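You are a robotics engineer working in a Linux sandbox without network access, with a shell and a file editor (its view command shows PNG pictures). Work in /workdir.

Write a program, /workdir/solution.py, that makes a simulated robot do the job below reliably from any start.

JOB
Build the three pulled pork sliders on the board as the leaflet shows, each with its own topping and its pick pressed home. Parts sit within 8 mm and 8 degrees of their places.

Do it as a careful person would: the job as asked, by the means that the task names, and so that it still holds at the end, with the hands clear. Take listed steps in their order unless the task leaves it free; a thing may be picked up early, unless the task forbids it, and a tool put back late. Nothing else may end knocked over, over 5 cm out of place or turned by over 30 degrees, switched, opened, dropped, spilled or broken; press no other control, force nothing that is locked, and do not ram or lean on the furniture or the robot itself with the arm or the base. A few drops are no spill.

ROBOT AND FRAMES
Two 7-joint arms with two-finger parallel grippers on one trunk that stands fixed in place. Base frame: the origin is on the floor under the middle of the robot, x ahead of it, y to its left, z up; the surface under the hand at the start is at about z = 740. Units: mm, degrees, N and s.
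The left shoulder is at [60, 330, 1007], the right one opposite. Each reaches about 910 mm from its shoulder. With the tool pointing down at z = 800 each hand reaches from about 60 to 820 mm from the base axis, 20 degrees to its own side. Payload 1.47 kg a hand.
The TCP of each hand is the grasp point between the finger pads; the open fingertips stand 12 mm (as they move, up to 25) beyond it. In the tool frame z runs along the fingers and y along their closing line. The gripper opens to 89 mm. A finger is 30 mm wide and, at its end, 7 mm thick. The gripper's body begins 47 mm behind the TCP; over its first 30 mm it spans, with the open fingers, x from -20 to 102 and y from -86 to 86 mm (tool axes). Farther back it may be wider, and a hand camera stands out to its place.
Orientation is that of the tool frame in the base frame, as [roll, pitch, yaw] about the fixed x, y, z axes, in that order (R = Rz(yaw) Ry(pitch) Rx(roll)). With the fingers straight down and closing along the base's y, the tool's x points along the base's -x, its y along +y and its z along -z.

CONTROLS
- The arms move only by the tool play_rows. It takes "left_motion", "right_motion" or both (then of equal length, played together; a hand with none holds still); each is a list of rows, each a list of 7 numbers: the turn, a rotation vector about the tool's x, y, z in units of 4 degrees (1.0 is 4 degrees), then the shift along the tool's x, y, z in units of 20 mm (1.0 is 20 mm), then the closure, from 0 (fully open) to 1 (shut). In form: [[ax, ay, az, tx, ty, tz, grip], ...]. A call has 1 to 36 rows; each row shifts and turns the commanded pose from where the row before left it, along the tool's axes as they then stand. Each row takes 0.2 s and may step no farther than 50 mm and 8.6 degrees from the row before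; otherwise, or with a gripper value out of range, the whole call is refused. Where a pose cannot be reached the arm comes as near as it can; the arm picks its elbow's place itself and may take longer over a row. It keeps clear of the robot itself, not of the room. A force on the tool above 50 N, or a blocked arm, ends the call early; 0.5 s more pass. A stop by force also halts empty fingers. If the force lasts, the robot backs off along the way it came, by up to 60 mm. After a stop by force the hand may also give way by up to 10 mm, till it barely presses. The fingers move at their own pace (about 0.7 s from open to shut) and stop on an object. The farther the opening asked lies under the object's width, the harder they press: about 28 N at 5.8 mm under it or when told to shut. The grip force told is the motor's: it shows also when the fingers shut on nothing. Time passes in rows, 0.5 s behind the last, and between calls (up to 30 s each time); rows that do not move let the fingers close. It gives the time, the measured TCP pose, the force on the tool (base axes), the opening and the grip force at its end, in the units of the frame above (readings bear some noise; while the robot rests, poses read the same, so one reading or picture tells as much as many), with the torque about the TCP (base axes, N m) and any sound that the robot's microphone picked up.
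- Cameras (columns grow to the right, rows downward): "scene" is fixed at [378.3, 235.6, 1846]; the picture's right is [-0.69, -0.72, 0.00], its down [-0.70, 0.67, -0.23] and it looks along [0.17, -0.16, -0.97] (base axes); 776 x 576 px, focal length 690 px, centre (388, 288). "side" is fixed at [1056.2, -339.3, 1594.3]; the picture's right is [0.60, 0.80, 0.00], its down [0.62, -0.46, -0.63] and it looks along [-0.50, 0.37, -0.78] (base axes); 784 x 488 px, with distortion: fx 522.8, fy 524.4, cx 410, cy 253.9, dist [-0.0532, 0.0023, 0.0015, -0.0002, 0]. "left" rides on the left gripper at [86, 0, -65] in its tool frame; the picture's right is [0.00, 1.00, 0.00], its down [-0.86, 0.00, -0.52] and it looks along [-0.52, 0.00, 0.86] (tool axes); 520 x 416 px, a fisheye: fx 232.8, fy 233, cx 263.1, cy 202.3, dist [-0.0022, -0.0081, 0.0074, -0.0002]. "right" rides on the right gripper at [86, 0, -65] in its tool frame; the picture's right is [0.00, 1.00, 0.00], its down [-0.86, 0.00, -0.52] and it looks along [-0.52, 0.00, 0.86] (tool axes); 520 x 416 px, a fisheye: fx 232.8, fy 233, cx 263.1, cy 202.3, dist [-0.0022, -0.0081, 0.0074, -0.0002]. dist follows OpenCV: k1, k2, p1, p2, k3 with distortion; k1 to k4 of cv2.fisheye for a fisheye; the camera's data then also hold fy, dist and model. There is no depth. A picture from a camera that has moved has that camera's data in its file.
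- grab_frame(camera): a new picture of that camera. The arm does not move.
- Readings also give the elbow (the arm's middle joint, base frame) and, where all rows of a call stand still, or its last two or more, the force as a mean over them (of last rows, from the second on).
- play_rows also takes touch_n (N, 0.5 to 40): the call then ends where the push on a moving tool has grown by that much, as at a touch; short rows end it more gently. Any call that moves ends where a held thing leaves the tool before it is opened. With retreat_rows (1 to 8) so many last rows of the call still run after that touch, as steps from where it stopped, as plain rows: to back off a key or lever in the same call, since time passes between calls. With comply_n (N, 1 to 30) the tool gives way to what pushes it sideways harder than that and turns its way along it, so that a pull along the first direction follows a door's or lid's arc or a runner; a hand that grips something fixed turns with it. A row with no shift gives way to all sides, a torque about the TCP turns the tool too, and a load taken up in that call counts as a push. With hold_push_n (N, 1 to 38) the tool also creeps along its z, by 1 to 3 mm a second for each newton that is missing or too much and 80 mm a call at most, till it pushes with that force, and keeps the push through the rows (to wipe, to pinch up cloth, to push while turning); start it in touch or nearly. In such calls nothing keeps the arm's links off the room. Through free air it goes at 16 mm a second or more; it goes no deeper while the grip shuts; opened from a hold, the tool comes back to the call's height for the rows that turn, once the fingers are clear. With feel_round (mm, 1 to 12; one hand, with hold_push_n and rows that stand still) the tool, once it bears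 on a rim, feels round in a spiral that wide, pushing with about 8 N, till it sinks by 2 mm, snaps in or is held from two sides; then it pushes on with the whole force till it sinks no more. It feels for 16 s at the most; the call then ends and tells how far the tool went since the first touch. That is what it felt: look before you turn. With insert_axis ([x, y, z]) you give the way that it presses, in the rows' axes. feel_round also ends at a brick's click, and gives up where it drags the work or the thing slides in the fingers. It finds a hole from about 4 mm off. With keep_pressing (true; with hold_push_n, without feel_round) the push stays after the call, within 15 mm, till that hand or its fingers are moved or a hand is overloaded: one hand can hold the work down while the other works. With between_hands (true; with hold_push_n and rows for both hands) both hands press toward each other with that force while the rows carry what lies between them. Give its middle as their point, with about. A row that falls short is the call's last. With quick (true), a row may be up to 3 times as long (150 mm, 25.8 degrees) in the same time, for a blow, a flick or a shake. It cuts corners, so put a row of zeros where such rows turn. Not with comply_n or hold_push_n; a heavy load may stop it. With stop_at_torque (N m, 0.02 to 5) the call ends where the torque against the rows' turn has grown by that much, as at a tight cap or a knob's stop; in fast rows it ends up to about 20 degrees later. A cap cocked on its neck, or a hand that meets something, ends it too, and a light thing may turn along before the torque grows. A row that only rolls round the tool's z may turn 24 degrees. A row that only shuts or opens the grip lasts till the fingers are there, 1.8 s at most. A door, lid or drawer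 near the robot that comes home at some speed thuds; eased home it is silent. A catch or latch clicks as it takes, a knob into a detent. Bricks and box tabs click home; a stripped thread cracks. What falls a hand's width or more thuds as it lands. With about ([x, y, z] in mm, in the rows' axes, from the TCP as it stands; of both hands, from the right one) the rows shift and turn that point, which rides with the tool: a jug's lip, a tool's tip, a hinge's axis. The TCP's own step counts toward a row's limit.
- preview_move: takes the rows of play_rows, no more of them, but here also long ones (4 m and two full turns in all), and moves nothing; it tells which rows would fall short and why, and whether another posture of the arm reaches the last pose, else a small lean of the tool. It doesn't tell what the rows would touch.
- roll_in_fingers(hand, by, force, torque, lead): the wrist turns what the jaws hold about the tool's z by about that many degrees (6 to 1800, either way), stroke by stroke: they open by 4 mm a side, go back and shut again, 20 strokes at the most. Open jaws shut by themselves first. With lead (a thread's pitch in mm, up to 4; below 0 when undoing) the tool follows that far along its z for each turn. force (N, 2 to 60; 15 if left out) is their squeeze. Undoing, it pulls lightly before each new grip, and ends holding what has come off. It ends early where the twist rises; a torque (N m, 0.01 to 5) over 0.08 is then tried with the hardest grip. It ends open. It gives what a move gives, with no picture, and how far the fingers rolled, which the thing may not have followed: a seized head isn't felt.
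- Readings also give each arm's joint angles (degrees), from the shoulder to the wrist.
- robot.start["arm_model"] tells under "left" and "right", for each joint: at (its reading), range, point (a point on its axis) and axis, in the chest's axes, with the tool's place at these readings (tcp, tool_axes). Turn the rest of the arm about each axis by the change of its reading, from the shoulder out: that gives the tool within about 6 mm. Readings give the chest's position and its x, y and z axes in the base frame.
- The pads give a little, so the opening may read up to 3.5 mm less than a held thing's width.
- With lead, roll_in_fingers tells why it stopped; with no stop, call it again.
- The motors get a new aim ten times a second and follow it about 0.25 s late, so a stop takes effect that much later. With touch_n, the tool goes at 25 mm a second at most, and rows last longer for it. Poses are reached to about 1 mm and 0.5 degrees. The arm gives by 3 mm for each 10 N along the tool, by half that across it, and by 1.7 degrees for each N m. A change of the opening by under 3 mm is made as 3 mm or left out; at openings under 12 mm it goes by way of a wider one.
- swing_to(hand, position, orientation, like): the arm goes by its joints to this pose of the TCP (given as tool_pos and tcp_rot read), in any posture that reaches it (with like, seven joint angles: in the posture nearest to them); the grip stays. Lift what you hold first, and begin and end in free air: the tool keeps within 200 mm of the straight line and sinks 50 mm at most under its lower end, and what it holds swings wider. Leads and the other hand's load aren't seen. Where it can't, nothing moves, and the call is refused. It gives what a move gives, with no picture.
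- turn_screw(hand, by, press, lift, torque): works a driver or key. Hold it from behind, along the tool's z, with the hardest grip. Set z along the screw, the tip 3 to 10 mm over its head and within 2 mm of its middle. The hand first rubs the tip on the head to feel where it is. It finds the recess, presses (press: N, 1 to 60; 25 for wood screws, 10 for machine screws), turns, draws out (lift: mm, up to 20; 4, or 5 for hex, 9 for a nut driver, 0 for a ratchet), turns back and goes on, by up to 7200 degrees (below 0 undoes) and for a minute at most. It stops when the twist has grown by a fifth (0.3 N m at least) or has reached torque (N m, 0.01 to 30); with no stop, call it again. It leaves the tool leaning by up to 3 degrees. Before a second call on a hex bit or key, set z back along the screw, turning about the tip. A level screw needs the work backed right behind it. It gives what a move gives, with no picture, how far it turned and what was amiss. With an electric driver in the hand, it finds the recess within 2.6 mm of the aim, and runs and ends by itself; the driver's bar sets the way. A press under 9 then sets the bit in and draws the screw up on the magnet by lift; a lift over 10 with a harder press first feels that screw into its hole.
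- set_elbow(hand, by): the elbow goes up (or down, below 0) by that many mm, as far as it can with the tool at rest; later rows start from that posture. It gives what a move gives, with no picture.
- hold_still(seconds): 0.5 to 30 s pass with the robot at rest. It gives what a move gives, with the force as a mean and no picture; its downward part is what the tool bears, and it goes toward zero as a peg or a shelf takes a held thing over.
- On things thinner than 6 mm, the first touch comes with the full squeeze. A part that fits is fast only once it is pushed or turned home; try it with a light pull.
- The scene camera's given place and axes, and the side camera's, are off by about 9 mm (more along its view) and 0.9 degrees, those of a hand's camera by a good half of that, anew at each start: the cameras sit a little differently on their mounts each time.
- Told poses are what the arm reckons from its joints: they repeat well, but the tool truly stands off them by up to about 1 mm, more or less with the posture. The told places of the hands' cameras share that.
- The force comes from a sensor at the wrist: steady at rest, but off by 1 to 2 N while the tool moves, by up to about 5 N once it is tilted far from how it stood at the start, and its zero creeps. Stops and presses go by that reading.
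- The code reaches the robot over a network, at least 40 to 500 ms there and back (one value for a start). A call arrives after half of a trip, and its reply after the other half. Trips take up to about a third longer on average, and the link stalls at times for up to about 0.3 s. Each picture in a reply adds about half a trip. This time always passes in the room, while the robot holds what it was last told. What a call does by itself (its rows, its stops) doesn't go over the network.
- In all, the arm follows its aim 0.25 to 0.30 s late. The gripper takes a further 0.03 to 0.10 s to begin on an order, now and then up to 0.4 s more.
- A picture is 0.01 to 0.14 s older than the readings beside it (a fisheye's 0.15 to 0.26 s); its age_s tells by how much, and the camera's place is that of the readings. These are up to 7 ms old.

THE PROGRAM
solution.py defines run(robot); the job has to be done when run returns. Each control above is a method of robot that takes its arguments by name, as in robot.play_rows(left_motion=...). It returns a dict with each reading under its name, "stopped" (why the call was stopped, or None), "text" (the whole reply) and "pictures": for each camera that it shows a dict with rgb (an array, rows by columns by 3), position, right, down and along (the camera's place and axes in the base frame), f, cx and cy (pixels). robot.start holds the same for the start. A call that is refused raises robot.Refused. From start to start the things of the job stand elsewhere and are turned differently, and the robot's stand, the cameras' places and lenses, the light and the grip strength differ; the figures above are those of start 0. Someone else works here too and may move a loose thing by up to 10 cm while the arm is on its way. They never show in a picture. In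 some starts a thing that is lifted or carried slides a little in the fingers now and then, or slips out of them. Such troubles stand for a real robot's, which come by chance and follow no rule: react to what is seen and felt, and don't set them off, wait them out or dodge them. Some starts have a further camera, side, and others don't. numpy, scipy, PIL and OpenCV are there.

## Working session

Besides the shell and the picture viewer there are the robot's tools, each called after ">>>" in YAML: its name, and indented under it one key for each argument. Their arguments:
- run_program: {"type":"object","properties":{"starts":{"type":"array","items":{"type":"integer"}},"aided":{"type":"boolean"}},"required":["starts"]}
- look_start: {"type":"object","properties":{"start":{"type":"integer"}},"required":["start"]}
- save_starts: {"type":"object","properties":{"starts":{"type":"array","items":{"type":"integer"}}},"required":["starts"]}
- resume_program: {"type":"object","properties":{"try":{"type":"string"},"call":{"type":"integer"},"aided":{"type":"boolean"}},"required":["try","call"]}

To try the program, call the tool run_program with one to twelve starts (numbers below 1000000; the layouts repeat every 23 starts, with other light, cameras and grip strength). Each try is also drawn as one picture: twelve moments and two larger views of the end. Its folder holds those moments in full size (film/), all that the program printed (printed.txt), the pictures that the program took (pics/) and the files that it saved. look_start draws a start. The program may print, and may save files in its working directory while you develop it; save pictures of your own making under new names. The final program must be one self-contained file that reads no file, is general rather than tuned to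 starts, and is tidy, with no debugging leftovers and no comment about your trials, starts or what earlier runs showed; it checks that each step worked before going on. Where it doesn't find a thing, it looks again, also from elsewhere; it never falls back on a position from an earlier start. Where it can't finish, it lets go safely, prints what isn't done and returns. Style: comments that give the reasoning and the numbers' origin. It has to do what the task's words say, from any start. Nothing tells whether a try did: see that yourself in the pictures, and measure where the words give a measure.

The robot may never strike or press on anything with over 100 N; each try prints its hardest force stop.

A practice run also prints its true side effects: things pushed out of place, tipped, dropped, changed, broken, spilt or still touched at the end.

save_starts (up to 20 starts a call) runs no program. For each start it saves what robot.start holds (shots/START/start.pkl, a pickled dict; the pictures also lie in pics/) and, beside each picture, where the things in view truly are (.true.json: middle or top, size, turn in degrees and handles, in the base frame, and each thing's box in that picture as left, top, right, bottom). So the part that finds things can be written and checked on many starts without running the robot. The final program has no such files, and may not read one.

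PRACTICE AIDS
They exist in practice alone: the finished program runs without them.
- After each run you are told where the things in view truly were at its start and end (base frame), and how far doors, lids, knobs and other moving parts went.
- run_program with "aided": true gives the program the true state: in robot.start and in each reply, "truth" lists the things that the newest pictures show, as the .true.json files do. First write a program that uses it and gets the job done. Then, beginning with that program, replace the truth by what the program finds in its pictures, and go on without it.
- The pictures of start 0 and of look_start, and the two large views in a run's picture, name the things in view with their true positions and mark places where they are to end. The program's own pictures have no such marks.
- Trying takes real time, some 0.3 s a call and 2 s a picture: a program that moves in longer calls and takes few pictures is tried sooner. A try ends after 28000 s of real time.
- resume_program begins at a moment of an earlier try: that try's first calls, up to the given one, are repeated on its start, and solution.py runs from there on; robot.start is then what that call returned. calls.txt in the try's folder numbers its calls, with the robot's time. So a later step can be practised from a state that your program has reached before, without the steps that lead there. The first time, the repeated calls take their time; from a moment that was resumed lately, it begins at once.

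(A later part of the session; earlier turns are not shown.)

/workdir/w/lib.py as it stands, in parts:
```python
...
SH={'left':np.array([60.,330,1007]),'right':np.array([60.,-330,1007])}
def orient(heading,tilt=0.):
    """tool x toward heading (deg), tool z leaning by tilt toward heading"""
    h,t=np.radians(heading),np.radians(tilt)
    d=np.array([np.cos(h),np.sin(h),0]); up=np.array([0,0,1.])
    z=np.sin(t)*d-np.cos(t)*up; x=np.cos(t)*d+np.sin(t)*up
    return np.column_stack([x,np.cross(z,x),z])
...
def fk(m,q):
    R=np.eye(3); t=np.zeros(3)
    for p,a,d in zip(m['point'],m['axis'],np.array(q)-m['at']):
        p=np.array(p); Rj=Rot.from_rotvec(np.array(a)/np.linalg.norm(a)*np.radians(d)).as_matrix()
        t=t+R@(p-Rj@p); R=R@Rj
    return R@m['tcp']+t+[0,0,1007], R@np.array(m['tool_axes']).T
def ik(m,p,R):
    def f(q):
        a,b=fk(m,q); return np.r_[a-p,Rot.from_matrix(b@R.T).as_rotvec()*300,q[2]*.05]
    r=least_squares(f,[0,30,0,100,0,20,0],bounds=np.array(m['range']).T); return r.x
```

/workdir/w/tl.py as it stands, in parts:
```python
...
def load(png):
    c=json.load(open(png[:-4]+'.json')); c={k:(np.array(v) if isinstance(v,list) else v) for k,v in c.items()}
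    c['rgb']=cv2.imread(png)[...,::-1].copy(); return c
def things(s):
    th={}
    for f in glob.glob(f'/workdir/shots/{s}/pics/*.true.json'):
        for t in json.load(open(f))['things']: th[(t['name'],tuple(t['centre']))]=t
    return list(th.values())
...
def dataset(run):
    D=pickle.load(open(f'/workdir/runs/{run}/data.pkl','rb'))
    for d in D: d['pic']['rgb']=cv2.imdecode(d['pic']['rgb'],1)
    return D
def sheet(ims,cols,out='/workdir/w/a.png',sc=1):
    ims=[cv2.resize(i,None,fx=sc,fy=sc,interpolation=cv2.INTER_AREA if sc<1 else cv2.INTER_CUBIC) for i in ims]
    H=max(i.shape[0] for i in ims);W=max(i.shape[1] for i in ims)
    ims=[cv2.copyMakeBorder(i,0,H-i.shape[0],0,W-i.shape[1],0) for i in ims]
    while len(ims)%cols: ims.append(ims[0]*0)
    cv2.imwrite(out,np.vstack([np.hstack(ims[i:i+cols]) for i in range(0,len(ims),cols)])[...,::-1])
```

```bash
cd /workdir; python3 -c "
import sys; sys.path.insert(0,'w')
from tl import *
D=dataset('009_start8')
ims=[D[i]['pic']['rgb'][130:400,130:400] for i in [97,98,99,100,101,102,103]]
D=dataset('009_start10')
ims+=[D[i]['pic']['rgb'][0:270,130:400] for i in [6]]
sheet(ims,4,sc=1.8)
"; python3 - <<'EOF'
import pickle,numpy as np
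for s in range(23):
    d=pickle.load(open(f'/workdir/shots/{s}/start.pkl','rb')); print(s,d['left_tool_pos'],d['left_tcp_rot'],d['right_tool_pos'],d['right_tcp_rot'],d['chest position'],list(d['pictures']))
print(d.keys()); print(d['arm_model']['left']['range'])
EOF
```

```text
0 [395.0, 241.5, 1072.4] [180.0, 0.0, -180.0] [448.4, -112.0, 1025.2] [-179.9, -0.1, 180.0] [0.2, -0.1, 1007.0] ['scene', 'right', 'left', 'side']
1 [468.5, 257.1, 1000.3] [180.0, 0.1, 180.0] [443.5, -132.4, 1058.3] [180.0, 0.0, 180.0] [0.1, 0.2, 1007.1] ['scene', 'right', 'left', 'side']
2 [395.7, 240.2, 1047.8] [-180.0, 0.1, 180.0] [493.4, -98.9, 1020.7] [180.0, 0.0, -180.0] [-0.1, 0.0, 1007.1] ['scene', 'right', 'left', 'side']
3 [433.1, 164.9, 1047.3] [-179.8, 0.0, -179.8] [422.8, -188.5, 1056.3] [180.0, 0.1, -180.0] [0.2, -0.2, 1006.8] ['scene', 'right', 'left', 'side']
4 [485.7, 222.0, 1002.6] [179.9, 0.0, 179.9] [442.1, -138.8, 1059.6] [179.9, 0.1, 179.9] [0.0, -0.1, 1007.2] ['scene', 'right', 'left', 'side']
5 [445.6, 125.4, 1060.6] [-179.9, 0.0, -179.9] [415.1, -204.4, 1037.7] [180.0, 0.1, 180.0] [0.0, 0.1, 1006.9] ['scene', 'right', 'left', 'side']
6 [437.5, 150.5, 1017.3] [180.0, 0.0, -180.0] [564.6, -276.8, 996.2] [-180.0, 0.1, -180.0] [0.0, 0.1, 1007.0] ['scene', 'right', 'left', 'side']
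7 [508.7, 173.7, 984.8] [-180.0, 0.0, -180.0] [458.0, -195.0, 984.7] [-180.0, 0.1, -180.0] [-0.1, -0.0, 1007.0] ['scene', 'right', 'left', 'side']
8 [423.0, 249.4, 1019.3] [-180.0, 0.1, -180.0] [425.2, -183.9, 1054.6] [179.9, 0.1, 179.9] [-0.0, 0.1, 1007.1] ['scene', 'right', 'left', 'side']
9 [432.8, 165.6, 1076.1] [-179.9, 0.0, 179.9] [436.6, -154.7, 1053.8] [-180.0, 0.1, -180.0] [-0.1, 0.1, 1007.2] ['scene', 'right', 'left', 'side']
10 [369.5, 131.5, 1083.1] [179.9, 0.0, -179.9] [444.9, -127.8, 1038.0] [180.0, 0.0, -180.0] [0.0, 0.1, 1006.9] ['scene', 'right', 'left', 'side']
11 [420.7, 192.5, 1062.9] [180.0, 0.0, 179.9] [492.5, -113.7, 998.7] [-180.0, 0.0, -180.0] [-0.1, -0.2, 1006.9] ['scene', 'right', 'left', 'side']
12 [405.7, 222.7, 1031.2] [-180.0, 0.0, -180.0] [382.5, -85.1, 1084.0] [180.0, 0.0, -180.0] [0.1, -0.0, 1007.2] ['scene', 'right', 'left', 'side']
13 [469.3, 301.9, 982.8] [180.0, 0.2, -179.8] [436.9, -153.2, 1061.1] [180.0, 0.0, -180.0] [-0.1, -0.0, 1007.0] ['scene', 'right', 'left', 'side']
14 [424.5, 184.5, 1028.9] [180.0, 0.0, 180.0] [412.8, -208.9, 1066.1] [180.0, 0.0, -180.0] [-0.2, -0.1, 1007.0] ['scene', 'right', 'left', 'side']
15 [434.3, 158.5, 1001.8] [180.0, 0.0, -180.0] [420.5, -192.1, 1064.2] [180.0, 0.1, 180.0] [-0.1, -0.1, 1006.9] ['scene', 'right', 'left', 'side']
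16 [419.3, 274.3, 1011.6] [-180.0, 0.0, 179.9] [451.1, -104.4, 1012.2] [-180.0, 0.0, 180.0] [0.1, -0.0, 1007.1] ['scene', 'right', 'left', 'side']
17 [457.6, 275.1, 996.4] [-180.0, 0.0, -180.0] [447.5, -117.8, 1055.9] [180.0, 0.0, 180.0] [-0.1, -0.1, 1006.8] ['scene', 'right', 'left', 'side']
18 [394.5, 241.9, 1082.9] [-180.0, 0.0, -179.9] [437.8, -150.2, 1064.7] [-179.9, 0.1, -180.0] [0.1, -0.1, 1007.0] ['scene', 'right', 'left', 'side']
19 [480.8, 286.9, 1011.6] [180.0, 0.0, -180.0] [427.6, -177.5, 1062.2] [-180.0, 0.1, 179.9] [0.0, 0.2, 1007.1] ['scene', 'right', 'left', 'side']
20 [417.7, 198.8, 1090.2] [180.0, 0.0, -180.0] [503.9, -197.1, 984.1] [-180.0, 0.0, 179.9] [0.0, 0.0, 1006.9] ['scene', 'right', 'left', 'side']
21 [391.5, 246.7, 1090.0] [180.0, 0.0, -180.0] [450.0, -108.3, 1012.4] [180.0, 0.0, -180.0] [-0.0, -0.1, 1006.8] ['scene', 'right', 'left', 'side']
22 [438.1, 149.0, 1008.9] [-180.0, 0.0, -180.0] [405.4, -222.1, 1090.6] [179.9, 0.0, -179.8] [0.1, 0.2, 1007.0] ['scene', 'right', 'left', 'side']
dict_keys(['stopped', 'text', 't', 'left_tool_pos', 'left_tcp_rot', 'left_wrist_force', 'left_moment', 'left_finger_gap', 'left_finger_force', 'left_joint angles', 'left_elbow', 'right_tool_pos', 'right_tcp_rot', 'right_wrist_force', 'right_moment', 'right_finger_gap', 'right_finger_force', 'right_joint angles', 'right_elbow', 'chest position', 'chest axes', 'pictures', 'arm_model'])
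[[-175.0, 175.0], [-116.0, 118.0], [-175.0, 175.0], [-3.0, 181.0], [-175.0, 175.0], [-95.0, 178.0], [-175.0, 175.0]]
```

View /workdir/w/a.png

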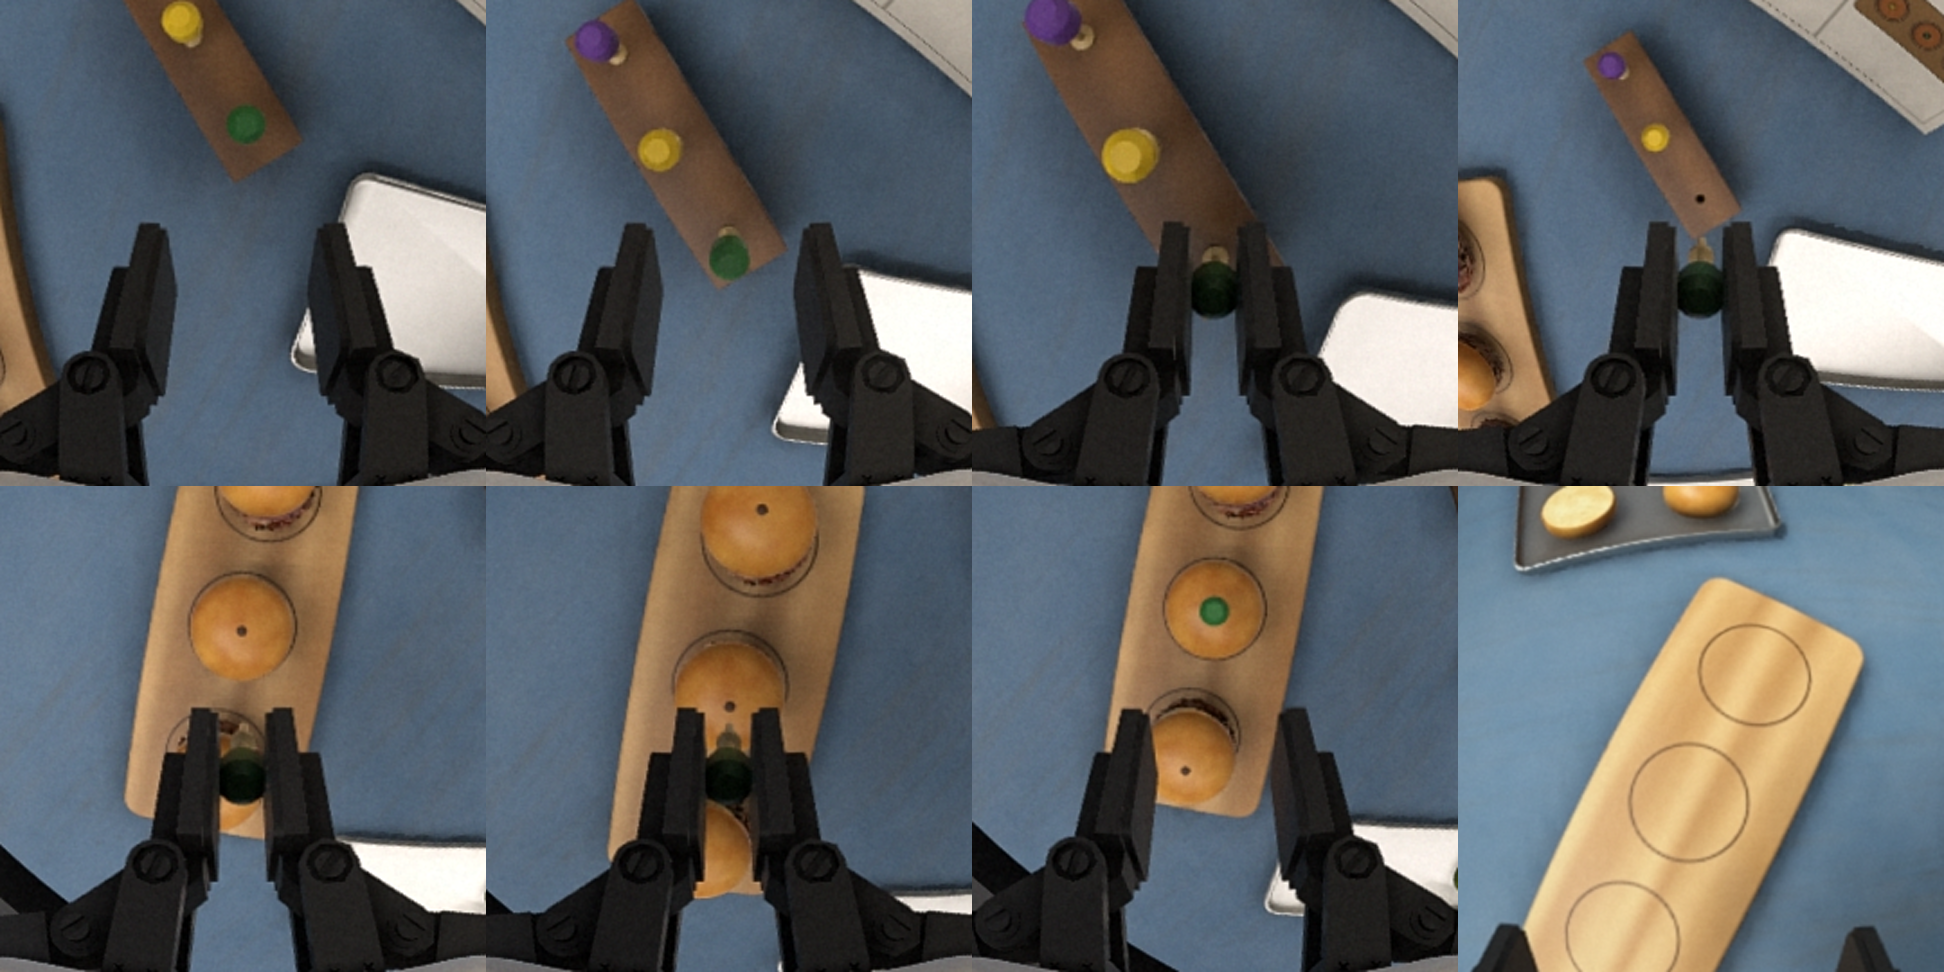

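```bash
cd /workdir; python3 - <<'EOF'
import sys; sys.path.insert(0,'w')
from tl import things
from lib import *
m=pickle.load(open('/workdir/shots/0/start.pkl','rb'))['arm_model']['right']
for s in range(23):
    T=[t for t in things(s) if t['size'][0]<100 and 'pick' not in t['name']]
    r=[(round(min(np.hypot(*(t['centre']-SH[k])[:2]) for k in SH)),round(max(np.hypot(*(t['centre']-SH[k])[:2]) for k in SH)),t['name'][:5]) for t in T]
    print(s,sorted(r)[:3],max(r))
for t in (30,15):
  for z in (770,850,910,980):
    for r in (250,300,350,400,600,800,850):
        p=np.array([60+r,-330,z]); R=orient(0,t); q=ik(m,p,R); print(t,z,r,q.round(),np.linalg.norm(fk(m,q)[0]-p).round())
EOF
```

```text
0 [(515, 699, 'onion'), (516, 768, 'coles'), (552, 941, 'bun b')] (703, 801, 'pulle')
1 [(470, 760, 'coles'), (486, 700, 'onion'), (502, 905, 'bun b')] (680, 921, 'pulle')
2 [(489, 744, 'coles'), (517, 693, 'onion'), (532, 854, 'bun b')] (685, 795, 'pulle')
3 [(491, 758, 'bun b'), (508, 837, 'bun b'), (532, 828, 'coles')] (682, 886, 'pulle')
4 [(474, 661, 'onion'), (477, 733, 'coles'), (489, 834, 'bun b')] (695, 945, 'pulle')
5 [(489, 768, 'bun b'), (506, 845, 'bun b'), (520, 859, 'coles')] (681, 874, 'pulle')
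6 [(422, 809, 'coles'), (442, 757, 'onion'), (478, 720, 'bun b')] (633, 1023, 'pulle')
7 [(487, 801, 'coles'), (499, 743, 'onion'), (509, 906, 'bun b')] (659, 994, 'pulle')
8 [(397, 585, 'onion'), (406, 662, 'coles'), (496, 920, 'bun b')] (630, 766, 'pulle')
9 [(483, 800, 'coles'), (486, 781, 'bun b'), (487, 736, 'onion')] (701, 913, 'pulle')
10 [(445, 830, 'bun b'), (448, 761, 'bun b'), (452, 696, 'onion')] (659, 956, 'pulle')
11 [(456, 747, 'coles'), (465, 680, 'onion'), (504, 846, 'bun b')] (666, 1037, 'bun t')
12 [(416, 654, 'coles'), (442, 590, 'onion'), (506, 931, 'bun b')] (639, 927, 'bun t')
13 [(435, 733, 'bun b'), (441, 809, 'bun b'), (464, 887, 'bun b')] (706, 1006, 'pulle')
14 [(468, 737, 'coles'), (502, 689, 'onion'), (549, 809, 'bun b')] (694, 1002, 'bun t')
15 [(466, 686, 'onion'), (469, 757, 'coles'), (512, 847, 'bun b')] (664, 965, 'pulle')
16 [(507, 651, 'coles'), (557, 612, 'onion'), (620, 933, 'bun b')] (739, 1122, 'bun t')
17 [(513, 732, 'coles'), (525, 668, 'onion'), (561, 895, 'bun b')] (747, 821, 'pulle')
18 [(532, 784, 'coles'), (554, 733, 'onion'), (578, 973, 'bun b')] (698, 956, 'bun t')
19 [(520, 785, 'coles'), (546, 736, 'onion'), (605, 938, 'bun b')] (708, 960, 'bun t')
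20 [(482, 818, 'bun b'), (498, 741, 'coles'), (514, 680, 'onion')] (724, 865, 'pulle')
21 [(437, 811, 'bun b'), (481, 894, 'bun b'), (495, 636, 'onion')] (705, 767, 'pulle')
22 [(469, 710, 'bun b'), (479, 788, 'bun b'), (503, 868, 'bun b')] (691, 916, 'pulle')
30 770 250 [-141.   48.   89.  181. -131.   30.   73.] 0.0
30 770 300 [-152.  118.   42.  181. -152.   92.   25.] 0.0
30 770 350 [ -21.    4.   19.  150. -175.    4.  173.] 0.0
30 770 400 [  -6.   11.    5.  140. -175.    1.  173.] 0.0
30 770 600 [ -0.  32.  -0. 124.  -0.  -6.   0.] 0.0
30 770 800 [-0. 65. -0. 61.  0. 24. -0.] 0.0
30 770 850 [ 0. 85. -0. 23.  0. 40. -0.] 12.0
30 850 250 [-44. -99.  71. 181.  90.  80. -45.] 23.0
30 850 300 [ -7. -38.  29. 181.  59.   8. -36.] 0.0
30 850 350 [  0. -22.  -0. 176.   0.  -4.  -0.] 0.0
30 850 400 [  0. -11.  -0. 166.   0.  -5.  -0.] 0.0
30 850 600 [  0.  21.   0. 125.   0.   5.  -0.] 0.0
30 850 800 [-0. 57. -0. 62.  0. 31. -0.] 0.0
30 850 850 [ 0. 79. -0. 23.  0. 48. -0.] 9.0
30 910 250 [ -50. -116.   51.  181.   74.   95.  -45.] 2.0
30 910 300 [  0. -57.   0. 181.   0.  27.  -0.] 0.0
30 910 350 [  0. -38.   0. 172.   0.  15.  -0.] 0.0
30 910 400 [  0. -24.  -0. 163.   0.  10.  -0.] 0.0
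30 910 600 [  0.  13.  -0. 123.   0.  14.  -0.] 0.0
30 910 800 [-0. 52. -0. 60.  0. 38. -0.] 0.0
30 910 850 [ 0. 73. -0. 23.  0. 52. -0.] 12.0
30 980 250 [ -0. -83.  -0. 176.   0.  57.  -0.] 0.0
30 980 300 [ -0. -64.   0. 171.   0.  43.  -0.] 0.0
30 980 350 [ -0. -47.   0. 165.   0.  33.  -0.] 0.0
30 980 400 [ -0. -33.  -0. 157.   0.  26.  -0.] 0.0
30 980 600 [ -0.   7.   0. 119.   0.  24.  -0.] 0.0
30 980 800 [-0. 51. -0. 52.  0. 48. -0.] 0.0
30 980 850 [ 0. 68. -0. 23.  0. 57. -0.] 19.0
15 770 250 [-138.  118.   71.  180. -120.  107.   38.] 0.0
15 770 300 [-119.  118.   81.  170. -116.  106.   46.] 0.0
15 770 350 [-84.   5.  73. 162. -48.   2.  36.] 1.0
15 770 400 [  0.   7.   0. 156.   0.   3.  -0.] 0.0
15 770 600 [ -0.  33.  -0. 112.   0.  20.  -0.] 0.0
15 770 800 [ 0. 82. -0. 23.  0. 59. -0.] 9.0
15 770 850 [ 0. 83. -0. 23.  0. 54. -0.] 44.0
15 850 250 [-13. -54.  23. 181.  29.  39. -17.] 0.0
15 850 300 [  0. -33.   0. 173.   0.  25.  -0.] 0.0
15 850 350 [  0. -20.   0. 164.   0.  21.  -0.] 0.0
15 850 400 [  0. -10.   0. 155.   0.  20.  -0.] 0.0
15 850 600 [ -0.  23.   0. 111.   0.  30.  -0.] 0.0
15 850 800 [ 0. 75. -0. 23.  0. 66. -0.] 11.0
15 850 850 [ 0. 76. -0. 23.  0. 60. -0.] 44.0
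15 910 250 [ -0. -62.   0. 175.   0.  52.  -0.] 0.0
15 910 300 [ -0. -44.   0. 168.   0.  41.  -0.] 0.0
15 910 350 [ -0. -30.   0. 159.   0.  35.  -0.] 0.0
15 910 400 [ -0. -18.   0. 151.   0.  33.  -0.] 0.0
15 910 600 [ -0.  18.   0. 108.   0.  39.  -0.] 0.0
15 910 800 [ 0. 70. -0. 23.  0. 70. -0.] 15.0
15 910 850 [ 0. 71. -0. 23.  0. 64. -0.] 47.0
15 980 250 [ -0. -63.   0. 164.   0.  64.  -0.] 0.0
15 980 300 [ -0. -49.  -0. 158.   0.  56.  -0.] 0.0
15 980 350 [ -0. -36.   0. 151.   0.  50.  -0.] 0.0
15 980 400 [ -0. -25.   0. 143.   0.  46.  -0.] 0.0
15 980 600 [ -0.  14.   0. 102.   0.  49.  -0.] 0.0
15 980 800 [ 0. 64. -0. 23.  0. 74. -0.] 25.0
15 980 850 [ 0. 66. -0. 23.  0. 68. -0.] 55.0
```

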